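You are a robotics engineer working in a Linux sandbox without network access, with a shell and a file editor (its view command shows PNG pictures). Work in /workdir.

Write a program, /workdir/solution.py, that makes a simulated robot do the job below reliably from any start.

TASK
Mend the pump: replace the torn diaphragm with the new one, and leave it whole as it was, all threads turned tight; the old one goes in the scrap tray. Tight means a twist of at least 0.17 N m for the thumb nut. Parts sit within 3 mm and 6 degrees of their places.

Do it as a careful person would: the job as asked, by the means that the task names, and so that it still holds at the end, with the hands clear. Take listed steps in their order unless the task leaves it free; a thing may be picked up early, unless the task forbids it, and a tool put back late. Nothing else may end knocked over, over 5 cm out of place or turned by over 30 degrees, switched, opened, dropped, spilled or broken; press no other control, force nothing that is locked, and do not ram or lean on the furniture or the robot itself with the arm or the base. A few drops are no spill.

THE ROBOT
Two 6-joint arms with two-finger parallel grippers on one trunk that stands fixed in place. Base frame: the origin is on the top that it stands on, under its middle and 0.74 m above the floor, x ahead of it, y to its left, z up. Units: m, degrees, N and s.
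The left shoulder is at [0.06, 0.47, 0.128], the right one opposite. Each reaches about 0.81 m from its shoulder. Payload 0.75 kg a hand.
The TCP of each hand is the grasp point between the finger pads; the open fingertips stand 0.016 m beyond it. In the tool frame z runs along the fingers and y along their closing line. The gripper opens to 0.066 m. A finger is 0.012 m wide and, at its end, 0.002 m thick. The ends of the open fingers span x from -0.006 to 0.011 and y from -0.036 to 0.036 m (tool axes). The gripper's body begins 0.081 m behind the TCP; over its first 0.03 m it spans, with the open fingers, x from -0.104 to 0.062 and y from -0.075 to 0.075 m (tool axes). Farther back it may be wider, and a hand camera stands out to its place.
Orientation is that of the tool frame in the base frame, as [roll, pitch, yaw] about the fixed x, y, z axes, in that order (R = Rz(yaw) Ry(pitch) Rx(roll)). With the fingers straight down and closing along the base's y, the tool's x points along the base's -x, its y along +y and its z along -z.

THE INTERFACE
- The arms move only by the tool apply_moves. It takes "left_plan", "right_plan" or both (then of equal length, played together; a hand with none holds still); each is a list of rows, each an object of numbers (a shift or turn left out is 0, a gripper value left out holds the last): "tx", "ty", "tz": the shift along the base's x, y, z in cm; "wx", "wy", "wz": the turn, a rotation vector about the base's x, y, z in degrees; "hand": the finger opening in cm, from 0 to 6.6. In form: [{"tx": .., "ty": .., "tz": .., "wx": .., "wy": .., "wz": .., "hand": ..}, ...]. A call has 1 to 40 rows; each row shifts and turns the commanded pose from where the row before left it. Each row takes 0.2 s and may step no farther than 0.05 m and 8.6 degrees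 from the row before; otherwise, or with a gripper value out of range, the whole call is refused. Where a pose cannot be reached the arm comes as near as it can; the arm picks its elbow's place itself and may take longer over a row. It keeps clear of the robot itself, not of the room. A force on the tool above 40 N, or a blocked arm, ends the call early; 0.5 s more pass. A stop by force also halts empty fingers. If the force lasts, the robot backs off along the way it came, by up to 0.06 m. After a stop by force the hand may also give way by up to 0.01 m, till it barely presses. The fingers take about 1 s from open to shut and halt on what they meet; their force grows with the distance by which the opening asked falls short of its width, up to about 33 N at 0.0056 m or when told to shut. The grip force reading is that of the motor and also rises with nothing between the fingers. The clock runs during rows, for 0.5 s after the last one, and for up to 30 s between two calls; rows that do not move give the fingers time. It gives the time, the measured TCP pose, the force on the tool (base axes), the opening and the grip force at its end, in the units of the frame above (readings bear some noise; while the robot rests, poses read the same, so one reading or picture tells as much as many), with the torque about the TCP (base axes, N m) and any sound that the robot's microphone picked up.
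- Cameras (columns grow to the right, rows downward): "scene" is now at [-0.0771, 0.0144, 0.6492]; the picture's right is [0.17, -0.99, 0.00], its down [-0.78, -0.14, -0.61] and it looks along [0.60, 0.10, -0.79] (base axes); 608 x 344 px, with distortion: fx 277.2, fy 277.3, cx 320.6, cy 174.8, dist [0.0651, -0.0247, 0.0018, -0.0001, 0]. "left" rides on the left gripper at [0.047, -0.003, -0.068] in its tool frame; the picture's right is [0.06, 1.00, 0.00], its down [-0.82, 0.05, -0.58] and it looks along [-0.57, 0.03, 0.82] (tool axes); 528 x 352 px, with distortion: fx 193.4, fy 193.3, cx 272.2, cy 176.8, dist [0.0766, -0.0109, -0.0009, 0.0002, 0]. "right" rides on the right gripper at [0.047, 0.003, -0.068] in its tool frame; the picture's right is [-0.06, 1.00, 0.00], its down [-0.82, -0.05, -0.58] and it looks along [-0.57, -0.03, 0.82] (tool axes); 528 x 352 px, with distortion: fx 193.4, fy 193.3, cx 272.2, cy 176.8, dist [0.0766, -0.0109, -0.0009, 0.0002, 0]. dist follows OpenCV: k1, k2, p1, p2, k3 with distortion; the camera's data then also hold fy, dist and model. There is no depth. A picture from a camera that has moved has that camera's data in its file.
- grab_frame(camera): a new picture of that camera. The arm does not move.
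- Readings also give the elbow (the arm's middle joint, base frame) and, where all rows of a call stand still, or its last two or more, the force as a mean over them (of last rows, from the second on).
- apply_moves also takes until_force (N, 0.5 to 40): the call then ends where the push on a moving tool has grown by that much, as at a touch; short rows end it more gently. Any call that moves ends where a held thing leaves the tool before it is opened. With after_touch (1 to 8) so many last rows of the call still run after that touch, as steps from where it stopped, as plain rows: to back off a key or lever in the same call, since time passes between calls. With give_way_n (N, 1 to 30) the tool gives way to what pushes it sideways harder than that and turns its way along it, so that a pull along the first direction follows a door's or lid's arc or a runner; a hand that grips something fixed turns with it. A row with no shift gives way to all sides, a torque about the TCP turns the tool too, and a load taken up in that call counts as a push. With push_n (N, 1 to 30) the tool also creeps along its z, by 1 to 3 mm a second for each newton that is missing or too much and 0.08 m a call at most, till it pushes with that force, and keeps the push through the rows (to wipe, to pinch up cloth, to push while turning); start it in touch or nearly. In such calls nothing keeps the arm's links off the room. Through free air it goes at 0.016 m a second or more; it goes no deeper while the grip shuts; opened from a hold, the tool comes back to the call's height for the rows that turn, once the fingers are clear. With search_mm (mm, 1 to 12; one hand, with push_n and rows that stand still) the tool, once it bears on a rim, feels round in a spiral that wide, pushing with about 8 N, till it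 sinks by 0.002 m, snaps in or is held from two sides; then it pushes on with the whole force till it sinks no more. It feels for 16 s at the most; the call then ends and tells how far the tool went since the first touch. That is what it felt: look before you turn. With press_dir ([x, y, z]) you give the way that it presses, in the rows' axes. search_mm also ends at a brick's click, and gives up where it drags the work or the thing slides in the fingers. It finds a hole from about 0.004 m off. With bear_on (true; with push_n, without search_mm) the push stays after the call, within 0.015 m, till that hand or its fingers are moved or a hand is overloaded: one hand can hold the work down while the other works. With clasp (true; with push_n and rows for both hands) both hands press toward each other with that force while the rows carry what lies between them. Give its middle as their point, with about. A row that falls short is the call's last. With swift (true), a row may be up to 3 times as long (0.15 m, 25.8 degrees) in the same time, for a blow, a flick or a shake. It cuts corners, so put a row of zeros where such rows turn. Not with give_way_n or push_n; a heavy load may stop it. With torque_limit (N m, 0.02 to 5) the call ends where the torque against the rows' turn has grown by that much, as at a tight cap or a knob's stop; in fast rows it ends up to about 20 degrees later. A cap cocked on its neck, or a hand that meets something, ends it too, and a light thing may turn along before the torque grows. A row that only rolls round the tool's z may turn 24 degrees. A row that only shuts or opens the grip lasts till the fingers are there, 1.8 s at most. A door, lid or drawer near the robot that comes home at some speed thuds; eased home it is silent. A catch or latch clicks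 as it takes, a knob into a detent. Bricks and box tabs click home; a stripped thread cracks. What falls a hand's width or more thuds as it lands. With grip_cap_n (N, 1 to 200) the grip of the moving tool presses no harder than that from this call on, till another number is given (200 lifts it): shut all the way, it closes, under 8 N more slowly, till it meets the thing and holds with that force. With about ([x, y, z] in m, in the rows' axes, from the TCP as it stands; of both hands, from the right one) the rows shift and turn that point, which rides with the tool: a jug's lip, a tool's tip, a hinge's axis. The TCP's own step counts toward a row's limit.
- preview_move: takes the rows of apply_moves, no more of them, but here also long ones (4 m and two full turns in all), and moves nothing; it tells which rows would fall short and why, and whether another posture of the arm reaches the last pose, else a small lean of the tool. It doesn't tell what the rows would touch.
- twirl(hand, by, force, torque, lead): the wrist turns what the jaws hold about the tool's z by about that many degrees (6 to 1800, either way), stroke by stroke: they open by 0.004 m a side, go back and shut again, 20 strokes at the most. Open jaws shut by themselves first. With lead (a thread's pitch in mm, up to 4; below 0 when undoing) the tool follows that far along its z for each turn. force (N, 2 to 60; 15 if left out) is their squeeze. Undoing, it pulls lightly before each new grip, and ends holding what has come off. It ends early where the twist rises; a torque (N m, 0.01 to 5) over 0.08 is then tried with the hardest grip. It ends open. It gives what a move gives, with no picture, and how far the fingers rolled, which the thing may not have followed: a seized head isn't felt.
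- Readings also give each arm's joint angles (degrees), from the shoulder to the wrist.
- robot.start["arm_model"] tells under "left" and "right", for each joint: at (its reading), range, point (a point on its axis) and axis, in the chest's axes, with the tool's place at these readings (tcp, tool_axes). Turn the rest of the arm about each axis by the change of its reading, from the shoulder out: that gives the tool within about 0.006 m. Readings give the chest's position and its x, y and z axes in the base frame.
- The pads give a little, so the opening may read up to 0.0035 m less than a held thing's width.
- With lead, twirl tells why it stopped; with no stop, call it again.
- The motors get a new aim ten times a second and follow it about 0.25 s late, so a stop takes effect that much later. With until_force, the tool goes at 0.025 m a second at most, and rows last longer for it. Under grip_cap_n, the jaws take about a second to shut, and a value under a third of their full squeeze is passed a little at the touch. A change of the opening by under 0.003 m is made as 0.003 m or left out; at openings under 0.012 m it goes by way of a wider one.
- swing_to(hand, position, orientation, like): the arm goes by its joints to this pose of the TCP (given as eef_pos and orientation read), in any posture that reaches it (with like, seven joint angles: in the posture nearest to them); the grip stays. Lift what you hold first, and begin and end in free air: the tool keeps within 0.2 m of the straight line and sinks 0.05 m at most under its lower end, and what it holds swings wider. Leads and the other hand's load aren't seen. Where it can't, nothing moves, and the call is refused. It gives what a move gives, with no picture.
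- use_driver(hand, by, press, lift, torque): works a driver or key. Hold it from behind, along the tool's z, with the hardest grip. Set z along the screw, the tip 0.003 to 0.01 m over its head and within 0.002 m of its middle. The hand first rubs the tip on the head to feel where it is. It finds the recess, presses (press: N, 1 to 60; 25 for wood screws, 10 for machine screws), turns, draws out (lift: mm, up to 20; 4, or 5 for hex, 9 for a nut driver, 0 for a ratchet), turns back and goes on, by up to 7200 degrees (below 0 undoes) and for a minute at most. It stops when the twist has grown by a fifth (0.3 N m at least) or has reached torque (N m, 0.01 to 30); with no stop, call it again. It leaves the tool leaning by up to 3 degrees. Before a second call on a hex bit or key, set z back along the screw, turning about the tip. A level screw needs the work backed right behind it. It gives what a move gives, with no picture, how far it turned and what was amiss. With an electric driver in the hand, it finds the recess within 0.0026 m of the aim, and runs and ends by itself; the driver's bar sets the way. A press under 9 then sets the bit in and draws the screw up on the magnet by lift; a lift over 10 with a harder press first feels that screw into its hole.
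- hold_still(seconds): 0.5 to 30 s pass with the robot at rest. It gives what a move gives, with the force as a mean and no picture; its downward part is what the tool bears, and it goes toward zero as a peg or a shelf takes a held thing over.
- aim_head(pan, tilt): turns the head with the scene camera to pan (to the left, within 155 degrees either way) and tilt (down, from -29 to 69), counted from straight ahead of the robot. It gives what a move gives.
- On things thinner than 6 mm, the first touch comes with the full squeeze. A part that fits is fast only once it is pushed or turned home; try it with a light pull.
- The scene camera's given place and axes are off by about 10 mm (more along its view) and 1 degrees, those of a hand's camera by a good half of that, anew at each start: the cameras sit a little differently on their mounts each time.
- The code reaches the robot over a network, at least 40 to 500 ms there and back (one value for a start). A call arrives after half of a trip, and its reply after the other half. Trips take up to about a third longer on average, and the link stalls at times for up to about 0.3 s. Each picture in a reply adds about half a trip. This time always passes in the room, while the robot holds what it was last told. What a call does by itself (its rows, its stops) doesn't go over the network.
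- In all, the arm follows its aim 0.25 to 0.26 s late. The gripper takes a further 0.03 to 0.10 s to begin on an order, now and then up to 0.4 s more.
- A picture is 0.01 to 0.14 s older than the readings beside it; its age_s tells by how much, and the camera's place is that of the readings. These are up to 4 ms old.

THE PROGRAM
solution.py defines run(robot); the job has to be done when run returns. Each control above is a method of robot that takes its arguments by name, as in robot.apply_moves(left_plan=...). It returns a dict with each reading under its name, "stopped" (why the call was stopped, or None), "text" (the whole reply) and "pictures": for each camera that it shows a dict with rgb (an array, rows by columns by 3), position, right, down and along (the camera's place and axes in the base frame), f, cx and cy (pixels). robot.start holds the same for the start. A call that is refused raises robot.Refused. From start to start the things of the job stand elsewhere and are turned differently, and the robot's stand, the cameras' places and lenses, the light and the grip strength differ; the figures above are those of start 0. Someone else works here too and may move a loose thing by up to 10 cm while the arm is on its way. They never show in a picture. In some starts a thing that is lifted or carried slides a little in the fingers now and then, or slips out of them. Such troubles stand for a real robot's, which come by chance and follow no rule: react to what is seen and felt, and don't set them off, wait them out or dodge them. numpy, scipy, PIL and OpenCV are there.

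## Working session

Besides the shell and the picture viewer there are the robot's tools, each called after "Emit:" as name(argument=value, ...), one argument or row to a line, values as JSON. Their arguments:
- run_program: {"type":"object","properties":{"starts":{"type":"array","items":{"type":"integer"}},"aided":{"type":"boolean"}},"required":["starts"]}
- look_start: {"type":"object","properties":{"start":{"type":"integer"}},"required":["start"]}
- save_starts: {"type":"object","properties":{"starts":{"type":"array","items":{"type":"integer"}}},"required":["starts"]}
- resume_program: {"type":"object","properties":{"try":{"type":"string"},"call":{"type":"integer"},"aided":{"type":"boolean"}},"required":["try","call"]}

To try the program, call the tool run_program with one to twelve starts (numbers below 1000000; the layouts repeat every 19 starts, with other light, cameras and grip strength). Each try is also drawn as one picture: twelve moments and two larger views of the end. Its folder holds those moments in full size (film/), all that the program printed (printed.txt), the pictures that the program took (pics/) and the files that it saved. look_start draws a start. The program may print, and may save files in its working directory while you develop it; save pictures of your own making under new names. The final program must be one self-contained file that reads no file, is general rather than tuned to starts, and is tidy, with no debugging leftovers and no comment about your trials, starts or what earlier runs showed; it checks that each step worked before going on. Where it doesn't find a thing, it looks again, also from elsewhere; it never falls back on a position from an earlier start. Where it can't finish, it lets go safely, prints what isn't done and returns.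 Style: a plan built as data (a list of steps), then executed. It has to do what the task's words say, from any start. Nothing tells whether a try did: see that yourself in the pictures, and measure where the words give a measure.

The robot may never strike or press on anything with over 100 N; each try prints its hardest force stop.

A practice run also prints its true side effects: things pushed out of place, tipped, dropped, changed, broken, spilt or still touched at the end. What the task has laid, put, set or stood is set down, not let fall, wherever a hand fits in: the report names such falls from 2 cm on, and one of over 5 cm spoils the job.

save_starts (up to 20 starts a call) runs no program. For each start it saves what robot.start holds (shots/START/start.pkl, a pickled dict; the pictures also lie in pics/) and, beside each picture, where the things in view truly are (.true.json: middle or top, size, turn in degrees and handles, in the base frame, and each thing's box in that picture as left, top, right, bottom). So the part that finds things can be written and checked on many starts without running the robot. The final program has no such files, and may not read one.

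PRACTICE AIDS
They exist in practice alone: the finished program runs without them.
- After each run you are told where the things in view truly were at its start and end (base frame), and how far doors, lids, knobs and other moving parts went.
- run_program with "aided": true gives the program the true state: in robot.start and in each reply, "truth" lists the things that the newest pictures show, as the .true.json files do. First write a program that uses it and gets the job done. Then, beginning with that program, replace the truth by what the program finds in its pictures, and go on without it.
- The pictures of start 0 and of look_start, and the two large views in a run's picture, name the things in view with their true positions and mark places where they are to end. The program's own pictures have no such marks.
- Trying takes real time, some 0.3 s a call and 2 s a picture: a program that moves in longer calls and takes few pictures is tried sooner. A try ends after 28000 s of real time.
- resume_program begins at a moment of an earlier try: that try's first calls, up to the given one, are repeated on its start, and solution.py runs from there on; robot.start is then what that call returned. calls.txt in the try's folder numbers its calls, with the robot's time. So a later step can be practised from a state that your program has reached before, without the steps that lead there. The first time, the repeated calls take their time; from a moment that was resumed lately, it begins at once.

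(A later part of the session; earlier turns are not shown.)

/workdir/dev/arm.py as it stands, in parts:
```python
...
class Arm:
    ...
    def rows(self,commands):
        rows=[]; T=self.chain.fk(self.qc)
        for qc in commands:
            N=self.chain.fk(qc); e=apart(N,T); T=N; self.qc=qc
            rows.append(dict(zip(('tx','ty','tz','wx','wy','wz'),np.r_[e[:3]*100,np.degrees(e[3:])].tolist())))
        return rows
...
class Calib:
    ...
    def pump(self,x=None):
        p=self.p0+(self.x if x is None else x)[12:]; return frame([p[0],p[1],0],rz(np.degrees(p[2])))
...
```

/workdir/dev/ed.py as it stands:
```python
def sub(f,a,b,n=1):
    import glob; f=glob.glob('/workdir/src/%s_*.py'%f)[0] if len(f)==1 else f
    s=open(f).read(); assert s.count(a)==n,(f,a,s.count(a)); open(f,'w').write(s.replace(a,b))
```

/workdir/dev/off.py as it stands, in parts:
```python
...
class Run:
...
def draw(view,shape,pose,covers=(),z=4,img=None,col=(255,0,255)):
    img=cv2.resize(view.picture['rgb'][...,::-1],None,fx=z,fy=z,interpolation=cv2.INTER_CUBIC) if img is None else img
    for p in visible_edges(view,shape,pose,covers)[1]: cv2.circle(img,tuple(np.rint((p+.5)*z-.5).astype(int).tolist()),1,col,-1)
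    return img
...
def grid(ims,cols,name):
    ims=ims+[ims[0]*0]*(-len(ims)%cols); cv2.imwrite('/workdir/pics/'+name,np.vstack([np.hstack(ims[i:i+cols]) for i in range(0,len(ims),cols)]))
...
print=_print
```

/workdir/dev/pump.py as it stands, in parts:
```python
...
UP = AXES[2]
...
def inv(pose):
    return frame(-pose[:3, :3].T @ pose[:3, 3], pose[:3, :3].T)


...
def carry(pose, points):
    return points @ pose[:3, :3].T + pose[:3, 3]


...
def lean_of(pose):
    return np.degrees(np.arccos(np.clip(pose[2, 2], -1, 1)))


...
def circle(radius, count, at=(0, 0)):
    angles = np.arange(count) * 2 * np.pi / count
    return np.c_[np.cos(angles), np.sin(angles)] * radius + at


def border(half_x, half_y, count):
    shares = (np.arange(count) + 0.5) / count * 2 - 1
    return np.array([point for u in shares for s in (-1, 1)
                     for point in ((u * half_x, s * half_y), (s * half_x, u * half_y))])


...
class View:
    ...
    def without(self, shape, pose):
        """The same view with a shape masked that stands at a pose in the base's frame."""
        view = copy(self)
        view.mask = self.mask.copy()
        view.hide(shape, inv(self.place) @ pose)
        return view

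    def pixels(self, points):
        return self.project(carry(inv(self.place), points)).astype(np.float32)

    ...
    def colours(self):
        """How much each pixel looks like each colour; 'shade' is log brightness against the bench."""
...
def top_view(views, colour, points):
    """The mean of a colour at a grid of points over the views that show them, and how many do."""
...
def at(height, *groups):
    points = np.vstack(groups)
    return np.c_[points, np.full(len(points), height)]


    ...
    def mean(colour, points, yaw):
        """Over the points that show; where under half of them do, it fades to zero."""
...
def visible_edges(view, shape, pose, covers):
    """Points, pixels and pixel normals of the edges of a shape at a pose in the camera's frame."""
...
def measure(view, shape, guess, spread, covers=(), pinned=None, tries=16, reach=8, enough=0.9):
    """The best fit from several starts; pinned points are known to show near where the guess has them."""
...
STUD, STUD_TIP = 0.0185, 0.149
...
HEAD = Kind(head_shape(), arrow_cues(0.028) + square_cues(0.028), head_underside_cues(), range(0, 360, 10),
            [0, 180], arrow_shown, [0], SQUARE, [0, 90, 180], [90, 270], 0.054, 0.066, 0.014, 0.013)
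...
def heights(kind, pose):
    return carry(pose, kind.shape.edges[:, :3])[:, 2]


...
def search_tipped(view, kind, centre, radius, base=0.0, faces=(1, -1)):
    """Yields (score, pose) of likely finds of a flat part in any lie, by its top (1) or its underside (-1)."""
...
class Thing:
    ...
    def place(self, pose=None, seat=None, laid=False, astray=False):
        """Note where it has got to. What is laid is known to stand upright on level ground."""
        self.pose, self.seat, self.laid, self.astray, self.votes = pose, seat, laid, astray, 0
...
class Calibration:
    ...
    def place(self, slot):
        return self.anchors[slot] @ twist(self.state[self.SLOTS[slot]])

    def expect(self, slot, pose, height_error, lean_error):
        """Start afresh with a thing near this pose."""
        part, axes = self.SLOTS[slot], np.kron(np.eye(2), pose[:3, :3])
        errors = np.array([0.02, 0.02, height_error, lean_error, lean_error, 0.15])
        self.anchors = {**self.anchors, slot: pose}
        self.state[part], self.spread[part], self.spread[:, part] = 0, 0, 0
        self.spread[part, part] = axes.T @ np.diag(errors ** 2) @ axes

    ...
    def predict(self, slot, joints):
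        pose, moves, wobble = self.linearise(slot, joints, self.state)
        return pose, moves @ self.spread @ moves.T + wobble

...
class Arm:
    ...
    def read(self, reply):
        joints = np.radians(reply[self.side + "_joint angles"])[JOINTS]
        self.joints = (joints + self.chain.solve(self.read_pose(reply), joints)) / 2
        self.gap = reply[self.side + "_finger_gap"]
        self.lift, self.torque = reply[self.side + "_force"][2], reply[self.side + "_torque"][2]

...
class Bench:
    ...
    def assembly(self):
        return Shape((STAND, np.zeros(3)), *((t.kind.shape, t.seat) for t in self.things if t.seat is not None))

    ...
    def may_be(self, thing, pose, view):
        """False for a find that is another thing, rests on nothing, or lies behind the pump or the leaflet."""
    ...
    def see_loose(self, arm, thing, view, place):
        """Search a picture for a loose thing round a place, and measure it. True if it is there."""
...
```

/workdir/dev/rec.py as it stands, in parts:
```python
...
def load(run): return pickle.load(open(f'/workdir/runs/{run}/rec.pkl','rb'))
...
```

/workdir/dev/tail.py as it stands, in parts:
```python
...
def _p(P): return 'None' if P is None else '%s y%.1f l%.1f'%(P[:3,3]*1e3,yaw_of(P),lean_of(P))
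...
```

```bash
cd /workdir/dev; python - <<'E'
from ed import sub
sub('c','''        sees_a, sees_b = (sight * face_a).sum(1) > 0, (sight * face_b).sum(1) > 0
''','''        grazing = 0.2 * np.linalg.norm(sight, axis=1) * (face_a == face_b).all(1)
        sees_a, sees_b = (sight * face_a).sum(1) > grazing, (sight * face_b).sum(1) > grazing
''')
E
cd ..; cat src/[a-h]_*.py > dev/pump.py; cd dev; cat > t65.py <<'E'
from off import *
import sys,time,off,re,pickle
out=[]
for s in list(range(600,612))[int(sys.argv[1])::2]:
    R=Run(f'054_start{s}'); job=R.job; T=open(f'/workdir/runs/054_start{s}/trace.txt').read().split('\n'); cur=None; todo=[]
    for l in T:
        m=re.match(r'\s*(\d+) > (sight \w+|find) (head|torn diaphragm|new diaphragm)',l)
        if m: cur=m.group(3)
        if re.match(r'\s*\d+ > (shut_on|take_off|fit )',l): cur=None
        m=re.match(r'\s*(\d+) +route',l)
        if m and cur: todo.append((int(m.group(1)),cur))
    done=set(); eyes=[]
    for n0,name in todo:
        n=next((k for k in R.looks if k>n0),None)
        if n is None or n in done or n-n0>5: continue
        done.add(n); arm,v=R.at(n); t=next(x for x in job.things if x.name==name); nm={'head':'valve head'}.get(name,name)
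        if t.laid or t.pose is None or arm.load: continue
        tr=None
        for k in sorted(range(max(n-40,0),min(n+25,len(R.L))),key=lambda k:abs(k-n+1)):
            m,kw,r=R.L[k]
            if m=='grab_frame' and (x:=[x for x in r.get('truth') or [] if x['name']==nm]): tr=x[0]; break
        if tr is None: continue
        c=np.array(tr['centre'])
        if any(np.linalg.norm(v.place[:3,3]-e)<0.03 and np.linalg.norm(c-c0)<0.005 for e,c0 in eyes): continue
        if tr['tilt']<3 and c[2]<0.02 and n%3: continue
        eyes.append((v.place[:3,3],c)); kind=t.kind; place=carry(arm.pose,np.array([-0.04,0,0.1]))
        hits=[*search_tipped(v.without(job.assembly(),job.pump),kind,place[:2],0.14),*search_tipped(v,kind,job.pump[:2,3],0.04,STUD_TIP-0.02,faces=[1])]
        hits=[h for h in hits if h[0]>0.5]; F=[]
        for sc,P in sorted(hits,key=lambda h:-h[0])[:14]:
            arm.calibration.expect('loose',P,0.008,0.15)
            f=measure(v,kind.shape,*arm.calibration.predict('loose',arm.joints),pinned=at(kind.middle,circle(0.015,2)),tries=24)
            F.append((f.quality,sc,v.place@f.pose,job.may_be(t,P,v)))
        out.append((s,n,name,c,tr['tilt'],k==n-1,F)); off._OUT.clear(); off._FITS.clear()
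    print(s,len(out),flush=True); pickle.dump(out,open(f't65_{sys.argv[1]}.pkl','wb'))
E
export OMP_NUM_THREADS=1 OPENBLAS_NUM_THREADS=1; (python t65.py 0 > t65a.log 2>&1 &) ; python t65.py 1 > t65b.log 2>&1; sleep 20; cat t65a.log t65b.log
```

```text
Still running in the background as job /tmp/bash_jobs.1000/8eae81cd4e64 (pid 16303).
```

```bash
cd /workdir/dev; cat t65a.log t65b.log; cat > t66.py <<'E'
from off import *
import pickle,off
D=pickle.load(open('t65_0.pkl','rb'))+pickle.load(open('t65_1.pkl','rb')); last=None; rows=[]
for s,n,name,c,tilt,fresh,F in D:
    if s!=last: R=Run(f'054_start{s}'); last=s
    arm,v=R.at(n); job=R.job; t=next(x for x in job.things if x.name==name); kind=t.kind; vm=v.without(job.assembly(),job.pump)
    for q,sc,P,may in F:
        if q<0.55: continue
        inner=carry(P,at(kind.middle,border(0.02,0.02,4),border(0.008,0.008,2)))[None]
        g,sh=top_view([v],'ground',inner); g2,sh2=top_view([vm],'ground',inner)
        pts=visible_edges(v,kind.shape,inv(v.place)@P,())[0]
        # band round the silhouette
        corners=np.array(list(product((-.027,.027),(-.027,.027),(0,2*kind.middle)))); px=v.pixels(carry(P,corners)); hull=cv2.convexHull(np.rint(px).astype(np.int32))
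        m=np.zeros_like(v.mask); cv2.fillConvexPoly(m,hull,1); band=(cv2.dilate(m,np.ones((13,13),np.uint8))-cv2.dilate(m,np.ones((5,5),np.uint8)))*(v.mask==0)
        out=v.colours['ground'][band>0].mean() if band.any() else 0
        d=np.linalg.norm(carry(P,UP*kind.middle)-c)
        rows.append((s,n,kind is HEAD,d,lean_of(P),tilt,q,sc,may,job.may_be(t,P,v),sh.mean(),sh2.mean(),(g*sh).sum()/max(sh.sum(),1),len(pts),out,heights(kind,P).min(),np.linalg.norm(v.place[:3,3]-P[:3,3])))
    off._OUT.clear()
pickle.dump(np.array(rows,float),open('t66.pkl','wb')); print(len(D),len(rows))
E
python t66.py; python - <<'E'
import pickle,numpy as np
np.set_printoptions(precision=2,suppress=True,linewidth=200)
A=pickle.load(open('/workdir/dev/t66.pkl','rb')); s,n,head,d,lean,tilt,q,sc,may,may2,sh,sh2,g,npt,out,low,dist=A.T
ok=(q>0.66)&(sc>0.55)&(may>0); T=ok&(d<0.025)&(abs(lean-tilt)<12); F=ok&(d>0.035); W=ok&~T&~F
print(T.sum(),W.sum(),F.sum())
for nm,x in dict(q=q,sc=sc,sh=sh,sh2=sh2,g=g,npt=npt,out=out,low=low*1e3,dist=dist,may2=may2).items():
    print(nm,*[np.percentile(x[m],[0,2,10,25,50,75,90,98,100]) for m in (T,W,F)],sep='\n    ')
E
```

```text
600 76
602 115
604 164
606 208
608 264
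601 67
603 104
605 143
607 182
609 256
611 269
533 2958
514 229 421
q
    [0.66 0.72 0.81 0.9  0.95 0.98 0.99 1.   1.  ]
    [0.66 0.66 0.68 0.71 0.73 0.8  0.91 0.99 1.  ]
    [0.66 0.66 0.67 0.7  0.75 0.82 0.94 1.   1.  ]
sc
    [0.55 0.62 0.73 0.82 0.9  0.97 1.   1.01 1.01]
    [0.55 0.57 0.6  0.67 0.79 0.9  0.99 1.01 1.01]
    [0.55 0.56 0.59 0.64 0.72 0.84 0.97 1.01 1.01]
sh
    [0.42 0.67 1.   1.   1.   1.   1.   1.   1.  ]
    [0.08 0.52 0.96 1.   1.   1.   1.   1.   1.  ]
    [0.   0.08 0.17 0.29 0.58 1.   1.   1.   1.  ]
sh2
    [0.   0.   0.58 1.   1.   1.   1.   1.   1.  ]
    [0.   0.19 0.58 1.   1.   1.   1.   1.   1.  ]
    [0.   0.04 0.17 0.25 0.54 1.   1.   1.   1.  ]
g
    [0.   0.   0.   0.   0.   0.   0.01 0.05 0.12]
    [0.   0.   0.   0.   0.   0.   0.02 0.11 0.64]
    [0.   0.   0.   0.   0.   0.36 0.69 1.   1.  ]
npt
    [ 40.    59.26  80.   109.75 127.   128.   138.3  143.   146.  ]
    [ 18.    37.68  57.6   76.    80.    90.    94.   128.   128.  ]
    [ 19.  21.  26.  34.  46.  76.  80.  94. 146.]
out
    [0.12 0.3  0.58 0.78 0.9  0.99 1.   1.   1.  ]
    [0.17 0.4  0.67 0.78 0.9  0.92 0.99 1.   1.  ]
    [0.03 0.17 0.32 0.46 0.78 0.91 0.97 1.   1.  ]
low
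    [-15.79  -9.03  -3.27  -1.21  -0.36   0.64  98.64 134.99 138.72]
    [-24.09 -15.48  -9.22  -5.67  -2.28  -0.3    2.06 107.95 128.18]
    [-24.32 -14.73  -7.45  -4.4   -1.31   0.41   4.11 129.55 136.97]
dist
    [0.11 0.12 0.14 0.17 0.2  0.21 0.24 0.36 0.4 ]
    [0.11 0.12 0.13 0.18 0.19 0.25 0.33 0.36 0.37]
    [0.11 0.13 0.17 0.2  0.26 0.31 0.34 0.36 0.38]
may2
    [0. 1. 1. 1. 1. 1. 1. 1. 1.]
    [0. 1. 1. 1. 1. 1. 1. 1. 1.]
    [0. 0. 1. 1. 1. 1. 1. 1. 1.]
```

```bash
cd /workdir/dev; cat > t67.py <<'E'
import pickle,numpy as np
np.set_printoptions(precision=2,suppress=True,linewidth=200)
A=pickle.load(open('/workdir/dev/t66.pkl','rb')); s,n,head,d,lean,tilt,q,sc,may,may2,sh,sh2,g,npt,out,low,dist=A.T
key=s*10000+n; flat=abs((lean+45)%90-45)<9
def ev(nm,ok,merit,show=False):
    r=[0,0,0]
    for k in np.unique(key[ok]):
        i=np.flatnonzero(ok&(key==k)); i=i[merit[i].argmax()]
        c=0 if d[i]<0.03 and abs(lean[i]-tilt[i])<15 else 2 if d[i]>0.035 else 1; r[c]+=1
        if show and c: print(c,int(s[i]),int(n[i]),'head' if head[i] else 'dia','d%.0f lean %.0f/%.0f q%.2f sc%.2f sh%.2f g%.2f n%d out%.2f low%.0f dist%.2f'%(d[i]*1e3,lean[i],tilt[i],q[i],sc[i],sh[i],g[i],npt[i],out[i],low[i]*1e3,dist[i]), 'TRUE-AVAIL' if ((key==k)&(d<0.03)&(abs(lean-tilt)<15)&(q>0.66)).any() else '')
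    print(nm,r)
base=(q>0.66)&(sc>0.55)&(may>0); m=q+0.3*sc+0.08*flat
ev('now',base,m); f=sh*(1-g)
for th in (0.6,0.7,0.8,0.9): ev('fill %s'%th,base&(f>th),m)
for th in (0.7,0.75,0.8): ev('fill .75 q %s'%th,base&(f>0.75)&(q>th),m)
ev('fill q.72 npt',base&(f>0.75)&(q>0.72)&(npt>60),m)
ev('fill q.72 nomay',(sc>0.55)&(f>0.75)&(q>0.72),m)
ev('fill q.72 npt merit',base&(f>0.75)&(q>0.72),m+0.002*npt)
ev('fill q.72 low',base&(f>0.75)&(q>0.72)&(low>-0.012),m+0.001*npt,True)
E
python t67.py
```

```text
now [234, 12, 123]
fill 0.6 [231, 7, 68]
fill 0.7 [227, 7, 64]
fill 0.8 [226, 5, 57]
fill 0.9 [221, 5, 46]
fill .75 q 0.7 [225, 4, 49]
fill .75 q 0.75 [220, 2, 41]
fill .75 q 0.8 [213, 2, 32]
fill q.72 npt [221, 5, 38]
fill q.72 nomay [232, 3, 85]
fill q.72 npt merit [225, 4, 45]
2 600 277 dia d119 lean 107/0 q0.75 sc0.61 sh1.00 g0.00 n71 out0.33 low-6 dist0.33 
2 600 624 dia d471 lean 150/146 q0.76 sc0.81 sh0.83 g0.00 n41 out0.46 low-3 dist0.20 
2 600 630 dia d478 lean 114/146 q0.78 sc0.83 sh0.83 g0.00 n61 out0.63 low-4 dist0.25 
2 600 702 dia d140 lean 126/146 q0.76 sc0.84 sh0.83 g0.00 n38 out0.92 low-1 dist0.23 
2 601 744 dia d210 lean 178/0 q0.99 sc1.01 sh1.00 g0.00 n80 out0.92 low0 dist0.20 
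2 601 752 dia d38 lean 180/180 q0.90 sc1.01 sh1.00 g0.00 n62 out0.81 low0 dist0.13 
2 601 780 dia d73 lean 175/89 q0.96 sc1.01 sh1.00 g0.00 n80 out0.97 low-5 dist0.21 
2 601 782 dia d70 lean 174/89 q0.99 sc1.01 sh1.00 g0.00 n80 out0.99 low-2 dist0.20 
2 601 787 dia d39 lean 180/180 q1.00 sc1.01 sh1.00 g0.00 n32 out1.00 low-0 dist0.12 
2 601 924 dia d580 lean 122/0 q0.82 sc0.68 sh0.79 g0.01 n66 out0.35 low-2 dist0.33 
2 601 944 dia d483 lean 148/0 q0.87 sc0.84 sh1.00 g0.00 n68 out0.21 low-3 dist0.30 
2 601 951 dia d616 lean 105/0 q0.72 sc0.67 sh1.00 g0.01 n80 out0.59 low-6 dist0.27 
1 601 1024 dia d10 lean 110/90 q0.73 sc0.80 sh1.00 g0.00 n45 out0.80 low-3 dist0.15 
2 601 1092 dia d514 lean 121/0 q0.84 sc0.64 sh0.83 g0.00 n66 out0.29 low-6 dist0.34 
2 601 1214 head d356 lean 76/0 q0.78 sc0.55 sh1.00 g0.00 n45 out0.08 low0 dist0.33 
2 602 670 head d59 lean 25/164 q0.76 sc0.56 sh1.00 g0.21 n66 out0.68 low0 dist0.31 
2 602 1140 dia d480 lean 107/0 q0.76 sc0.62 sh1.00 g0.00 n73 out0.35 low-8 dist0.32 
2 603 329 dia d200 lean 178/0 q1.00 sc1.01 sh0.79 g0.00 n52 out0.98 low-3 dist0.32 
2 603 331 dia d202 lean 174/0 q1.00 sc1.01 sh1.00 g0.00 n78 out0.98 low-7 dist0.29 
2 603 333 dia d174 lean 102/0 q0.95 sc0.96 sh0.79 g0.00 n56 out1.00 low-0 dist0.28 
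2 603 336 dia d200 lean 172/0 q0.94 sc1.01 sh1.00 g0.00 n62 out0.95 low-5 dist0.19 
2 603 338 dia d197 lean 178/0 q0.99 sc1.01 sh1.00 g0.00 n76 out0.97 low1 dist0.20 
2 603 340 dia d198 lean 176/0 q0.97 sc1.01 sh1.00 g0.00 n80 out0.95 low-2 dist0.20 
2 603 343 dia d39 lean 171/179 q0.96 sc1.01 sh1.00 g0.00 n76 out0.97 low-5 dist0.21 
2 603 347 dia d38 lean 177/179 q0.74 sc1.01 sh1.00 g0.00 n62 out0.91 low-1 dist0.12 
2 603 450 dia d389 lean 108/0 q0.76 sc0.79 sh1.00 g0.00 n56 out0.25 low-3 dist0.31 
1 604 738 dia d10 lean 97/157 q0.91 sc0.90 sh1.00 g0.00 n80 out0.73 low-8 dist0.32 TRUE-AVAIL
2 604 948 dia d257 lean 100/35 q0.74 sc0.74 sh1.00 g0.07 n80 out0.51 low-2 dist0.24 
2 604 1304 dia d250 lean 173/0 q0.97 sc1.01 sh1.00 g0.00 n80 out1.00 low-6 dist0.22 
2 604 1306 dia d245 lean 173/0 q0.96 sc1.01 sh1.00 g0.00 n80 out0.98 low-3 dist0.19 
2 604 1314 dia d38 lean 180/180 q0.94 sc1.01 sh1.00 g0.00 n62 out0.96 low1 dist0.12 
1 605 363 dia d11 lean 165/11 q0.86 sc0.70 sh1.00 g0.00 n80 out0.71 low5 dist0.26 
1 605 702 head d24 lean 153/90 q0.73 sc0.80 sh1.00 g0.05 n76 out0.72 low2 dist0.32 TRUE-AVAIL
2 607 441 dia d262 lean 157/0 q0.81 sc0.56 sh0.79 g0.00 n68 out0.49 low1 dist0.28 
2 607 444 dia d313 lean 116/0 q0.74 sc0.63 sh1.00 g0.00 n86 out0.59 low-0 dist0.33 
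2 608 532 head d205 lean 179/0 q0.99 sc0.63 sh1.00 g0.00 n90 out0.89 low0 dist0.32 
2 608 534 head d205 lean 179/0 q0.99 sc0.71 sh1.00 g0.02 n94 out0.84 low-0 dist0.33 
2 608 536 head d206 lean 168/0 q0.84 sc0.56 sh1.00 g0.02 n77 out0.95 low-9 dist0.31 
2 608 539 head d205 lean 179/0 q1.00 sc0.95 sh1.00 g0.00 n82 out0.80 low0 dist0.20 
2 608 542 head d206 lean 180/0 q1.00 sc0.70 sh1.00 g0.00 n90 out0.90 low1 dist0.17 
2 608 544 head d206 lean 180/0 q0.99 sc0.96 sh1.00 g0.00 n91 out0.88 low1 dist0.18 
2 608 546 head d37 lean 179/180 q1.00 sc0.64 sh1.00 g0.00 n94 out0.87 low-0 dist0.18 
2 608 737 head d222 lean 180/0 q0.98 sc0.84 sh1.00 g0.03 n89 out0.72 low-1 dist0.26 
2 608 762 head d223 lean 180/0 q1.00 sc0.91 sh1.00 g0.00 n90 out0.92 low-0 dist0.20 
2 608 764 head d36 lean 180/179 q0.98 sc0.67 sh1.00 g0.00 n90 out0.88 low0 dist0.17 
2 608 766 head d37 lean 180/179 q0.99 sc0.97 sh1.00 g0.00 n91 out0.84 low0 dist0.17 
1 609 376 dia d25 lean 112/180 q0.75 sc0.93 sh1.00 g0.02 n52 out0.91 low-5 dist0.33 TRUE-AVAIL
2 609 906 dia d310 lean 178/0 q0.80 sc0.80 sh1.00 g0.00 n80 out0.55 low1 dist0.37 
2 609 914 dia d344 lean 177/0 q0.87 sc0.70 sh0.83 g0.00 n68 out0.41 low-2 dist0.34 
2 611 1074 dia d211 lean 125/14 q0.73 sc0.86 sh0.79 g0.00 n40 out0.73 low-3 dist0.30 
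fill q.72 low [223, 5, 45]
```

```bash
cd /workdir/dev; cat >> t67.py <<'E'
print('rejected by may_be')
ok=(sc>0.55)&(f>0.75)&(q>0.72)&(may==0)
for k in np.unique(key[ok]):
    i=np.flatnonzero(ok&(key==k)); i=i[m[i].argmax()]
    print(int(s[i]),int(n[i]),'head' if head[i] else 'dia','d%.0f lean %.0f/%.0f q%.2f sc%.2f sh%.2f g%.2f n%d out%.2f low%.0f dist%.2f'%(d[i]*1e3,lean[i],tilt[i],q[i],sc[i],sh[i],g[i],npt[i],out[i],low[i]*1e3,dist[i]),may2[i])
E
python t67.py | sed -n '/rejected/,$p' | awk '$3=="head" || substr($4,2)+0<40'; cat > t64.py <<'E'
from off import *
from off import _p,_OUT
import sys
ims=[]
for s,w,ns in ((606,'head',(907,913,918,926)),(600,'new',(540,545)),(611,'new',(1089,1114))):
  R=Run(f'054_start{s}')
  for n in ns:
    n=min(R.looks,key=lambda k:abs(k-n)); arm,v=R.at(n); job=R.job; t=getattr(job,w)
    ok=job.see_loose(arm,t,v,t.pose); 
    img=draw(v,t.kind.shape,inv(v.place)@t.pose,z=2) if ok else cv2.resize(v.picture['rgb'][...,::-1],None,fx=2,fy=2)
    cv2.putText(img,str(n),(10,30),0,1,(255,255,255),2); ims.append(cv2.resize(img,None,fx=.75,fy=.75,interpolation=cv2.INTER_AREA)); print(n,ok,_p(t.pose)); _OUT.clear()
grid(ims,2,'a.png')
E
python t64.py
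```

```text
rejected by may_be
601 1237 head d8 lean 1/0 q0.97 sc0.69 sh0.83 g0.00 n112 out0.81 low14 dist0.18 0.0
601 1276 head d7 lean 0/0 q0.93 sc0.86 sh1.00 g0.00 n124 out0.83 low15 dist0.19 0.0
601 1344 head d6 lean 1/0 q0.98 sc0.88 sh0.88 g0.00 n118 out0.90 low15 dist0.19 0.0
601 1346 head d6 lean 2/0 q0.83 sc0.97 sh1.00 g0.17 n126 out0.71 low13 dist0.24 0.0
602 696 head d165 lean 91/164 q0.75 sc0.59 sh1.00 g0.14 n75 out1.00 low13 dist0.15 0.0
603 1001 dia d7 lean 7/0 q0.91 sc0.68 sh1.00 g0.00 n128 out0.34 low96 dist0.24 0.0
603 1311 head d7 lean 0/0 q0.88 sc0.74 sh1.00 g0.00 n142 out0.80 low-0 dist0.22 1.0
605 702 head d12 lean 91/90 q0.88 sc0.77 sh1.00 g0.09 n142 out0.92 low-0 dist0.33 0.0
606 902 head d11 lean 10/10 q0.98 sc0.84 sh0.88 g0.03 n108 out0.84 low-1 dist0.33 0.0
606 904 head d11 lean 10/10 q0.96 sc0.86 sh1.00 g0.01 n146 out0.74 low0 dist0.33 0.0
606 909 head d11 lean 11/10 q0.93 sc0.96 sh1.00 g0.00 n142 out0.86 low-1 dist0.18 0.0
606 913 head d11 lean 10/10 q0.99 sc0.89 sh1.00 g0.01 n120 out0.89 low-0 dist0.21 0.0
606 918 head d11 lean 10/10 q0.93 sc0.70 sh1.00 g0.00 n129 out0.82 low-0 dist0.21 0.0
606 921 head d11 lean 10/10 q0.86 sc0.91 sh1.00 g0.00 n142 out0.88 low-1 dist0.23 0.0
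606 923 head d12 lean 10/10 q0.90 sc0.83 sh1.00 g0.05 n135 out0.85 low-1 dist0.23 0.0
606 929 head d11 lean 10/10 q0.88 sc0.92 sh1.00 g0.01 n143 out0.87 low-1 dist0.21 0.0
606 931 head d12 lean 10/10 q0.98 sc0.86 sh1.00 g0.00 n132 out0.79 low0 dist0.21 0.0
606 952 head d12 lean 7/10 q0.86 sc0.95 sh0.92 g0.00 n129 out0.86 low-2 dist0.20 0.0
606 992 head d11 lean 10/10 q0.88 sc0.93 sh1.00 g0.01 n129 out0.84 low-0 dist0.20 0.0
606 994 head d12 lean 9/10 q0.98 sc0.82 sh1.00 g0.00 n129 out0.86 low1 dist0.19 0.0
606 1054 head d189 lean 83/10 q0.76 sc0.58 sh1.00 g0.20 n53 out0.78 low-2 dist0.28 0.0
608 771 head d144 lean 171/179 q0.72 sc0.56 sh0.79 g0.00 n47 out0.93 low-1 dist0.16 0.0
609 882 dia d8 lean 2/0 q0.95 sc0.61 sh1.00 g0.00 n128 out0.39 low99 dist0.21 0.0
609 944 dia d8 lean 1/0 q0.94 sc0.70 sh1.00 g0.00 n128 out0.32 low99 dist0.24 0.0
907 True [ 298.7 -122.9   22.6] y-89.0 l89.1
913 False [301.1 -80.1 160.4] y-171.1 l95.5
918 True [377.5 -46.6 123.9] y-94.6 l8.7
926 True [ 234.1 -117.2   24.2] y93.1 l164.7
541 True [ 71.3 171.4  32.6] y40.4 l146.3
544 False [ 66.9 170.4  29.2] y40.0 l150.7
1089 True [ 86.3 -27.1   7.7] y21.2 l12.5
1114 True [ 87.2 -27.7   9.2] y-159.4 l14.2
```

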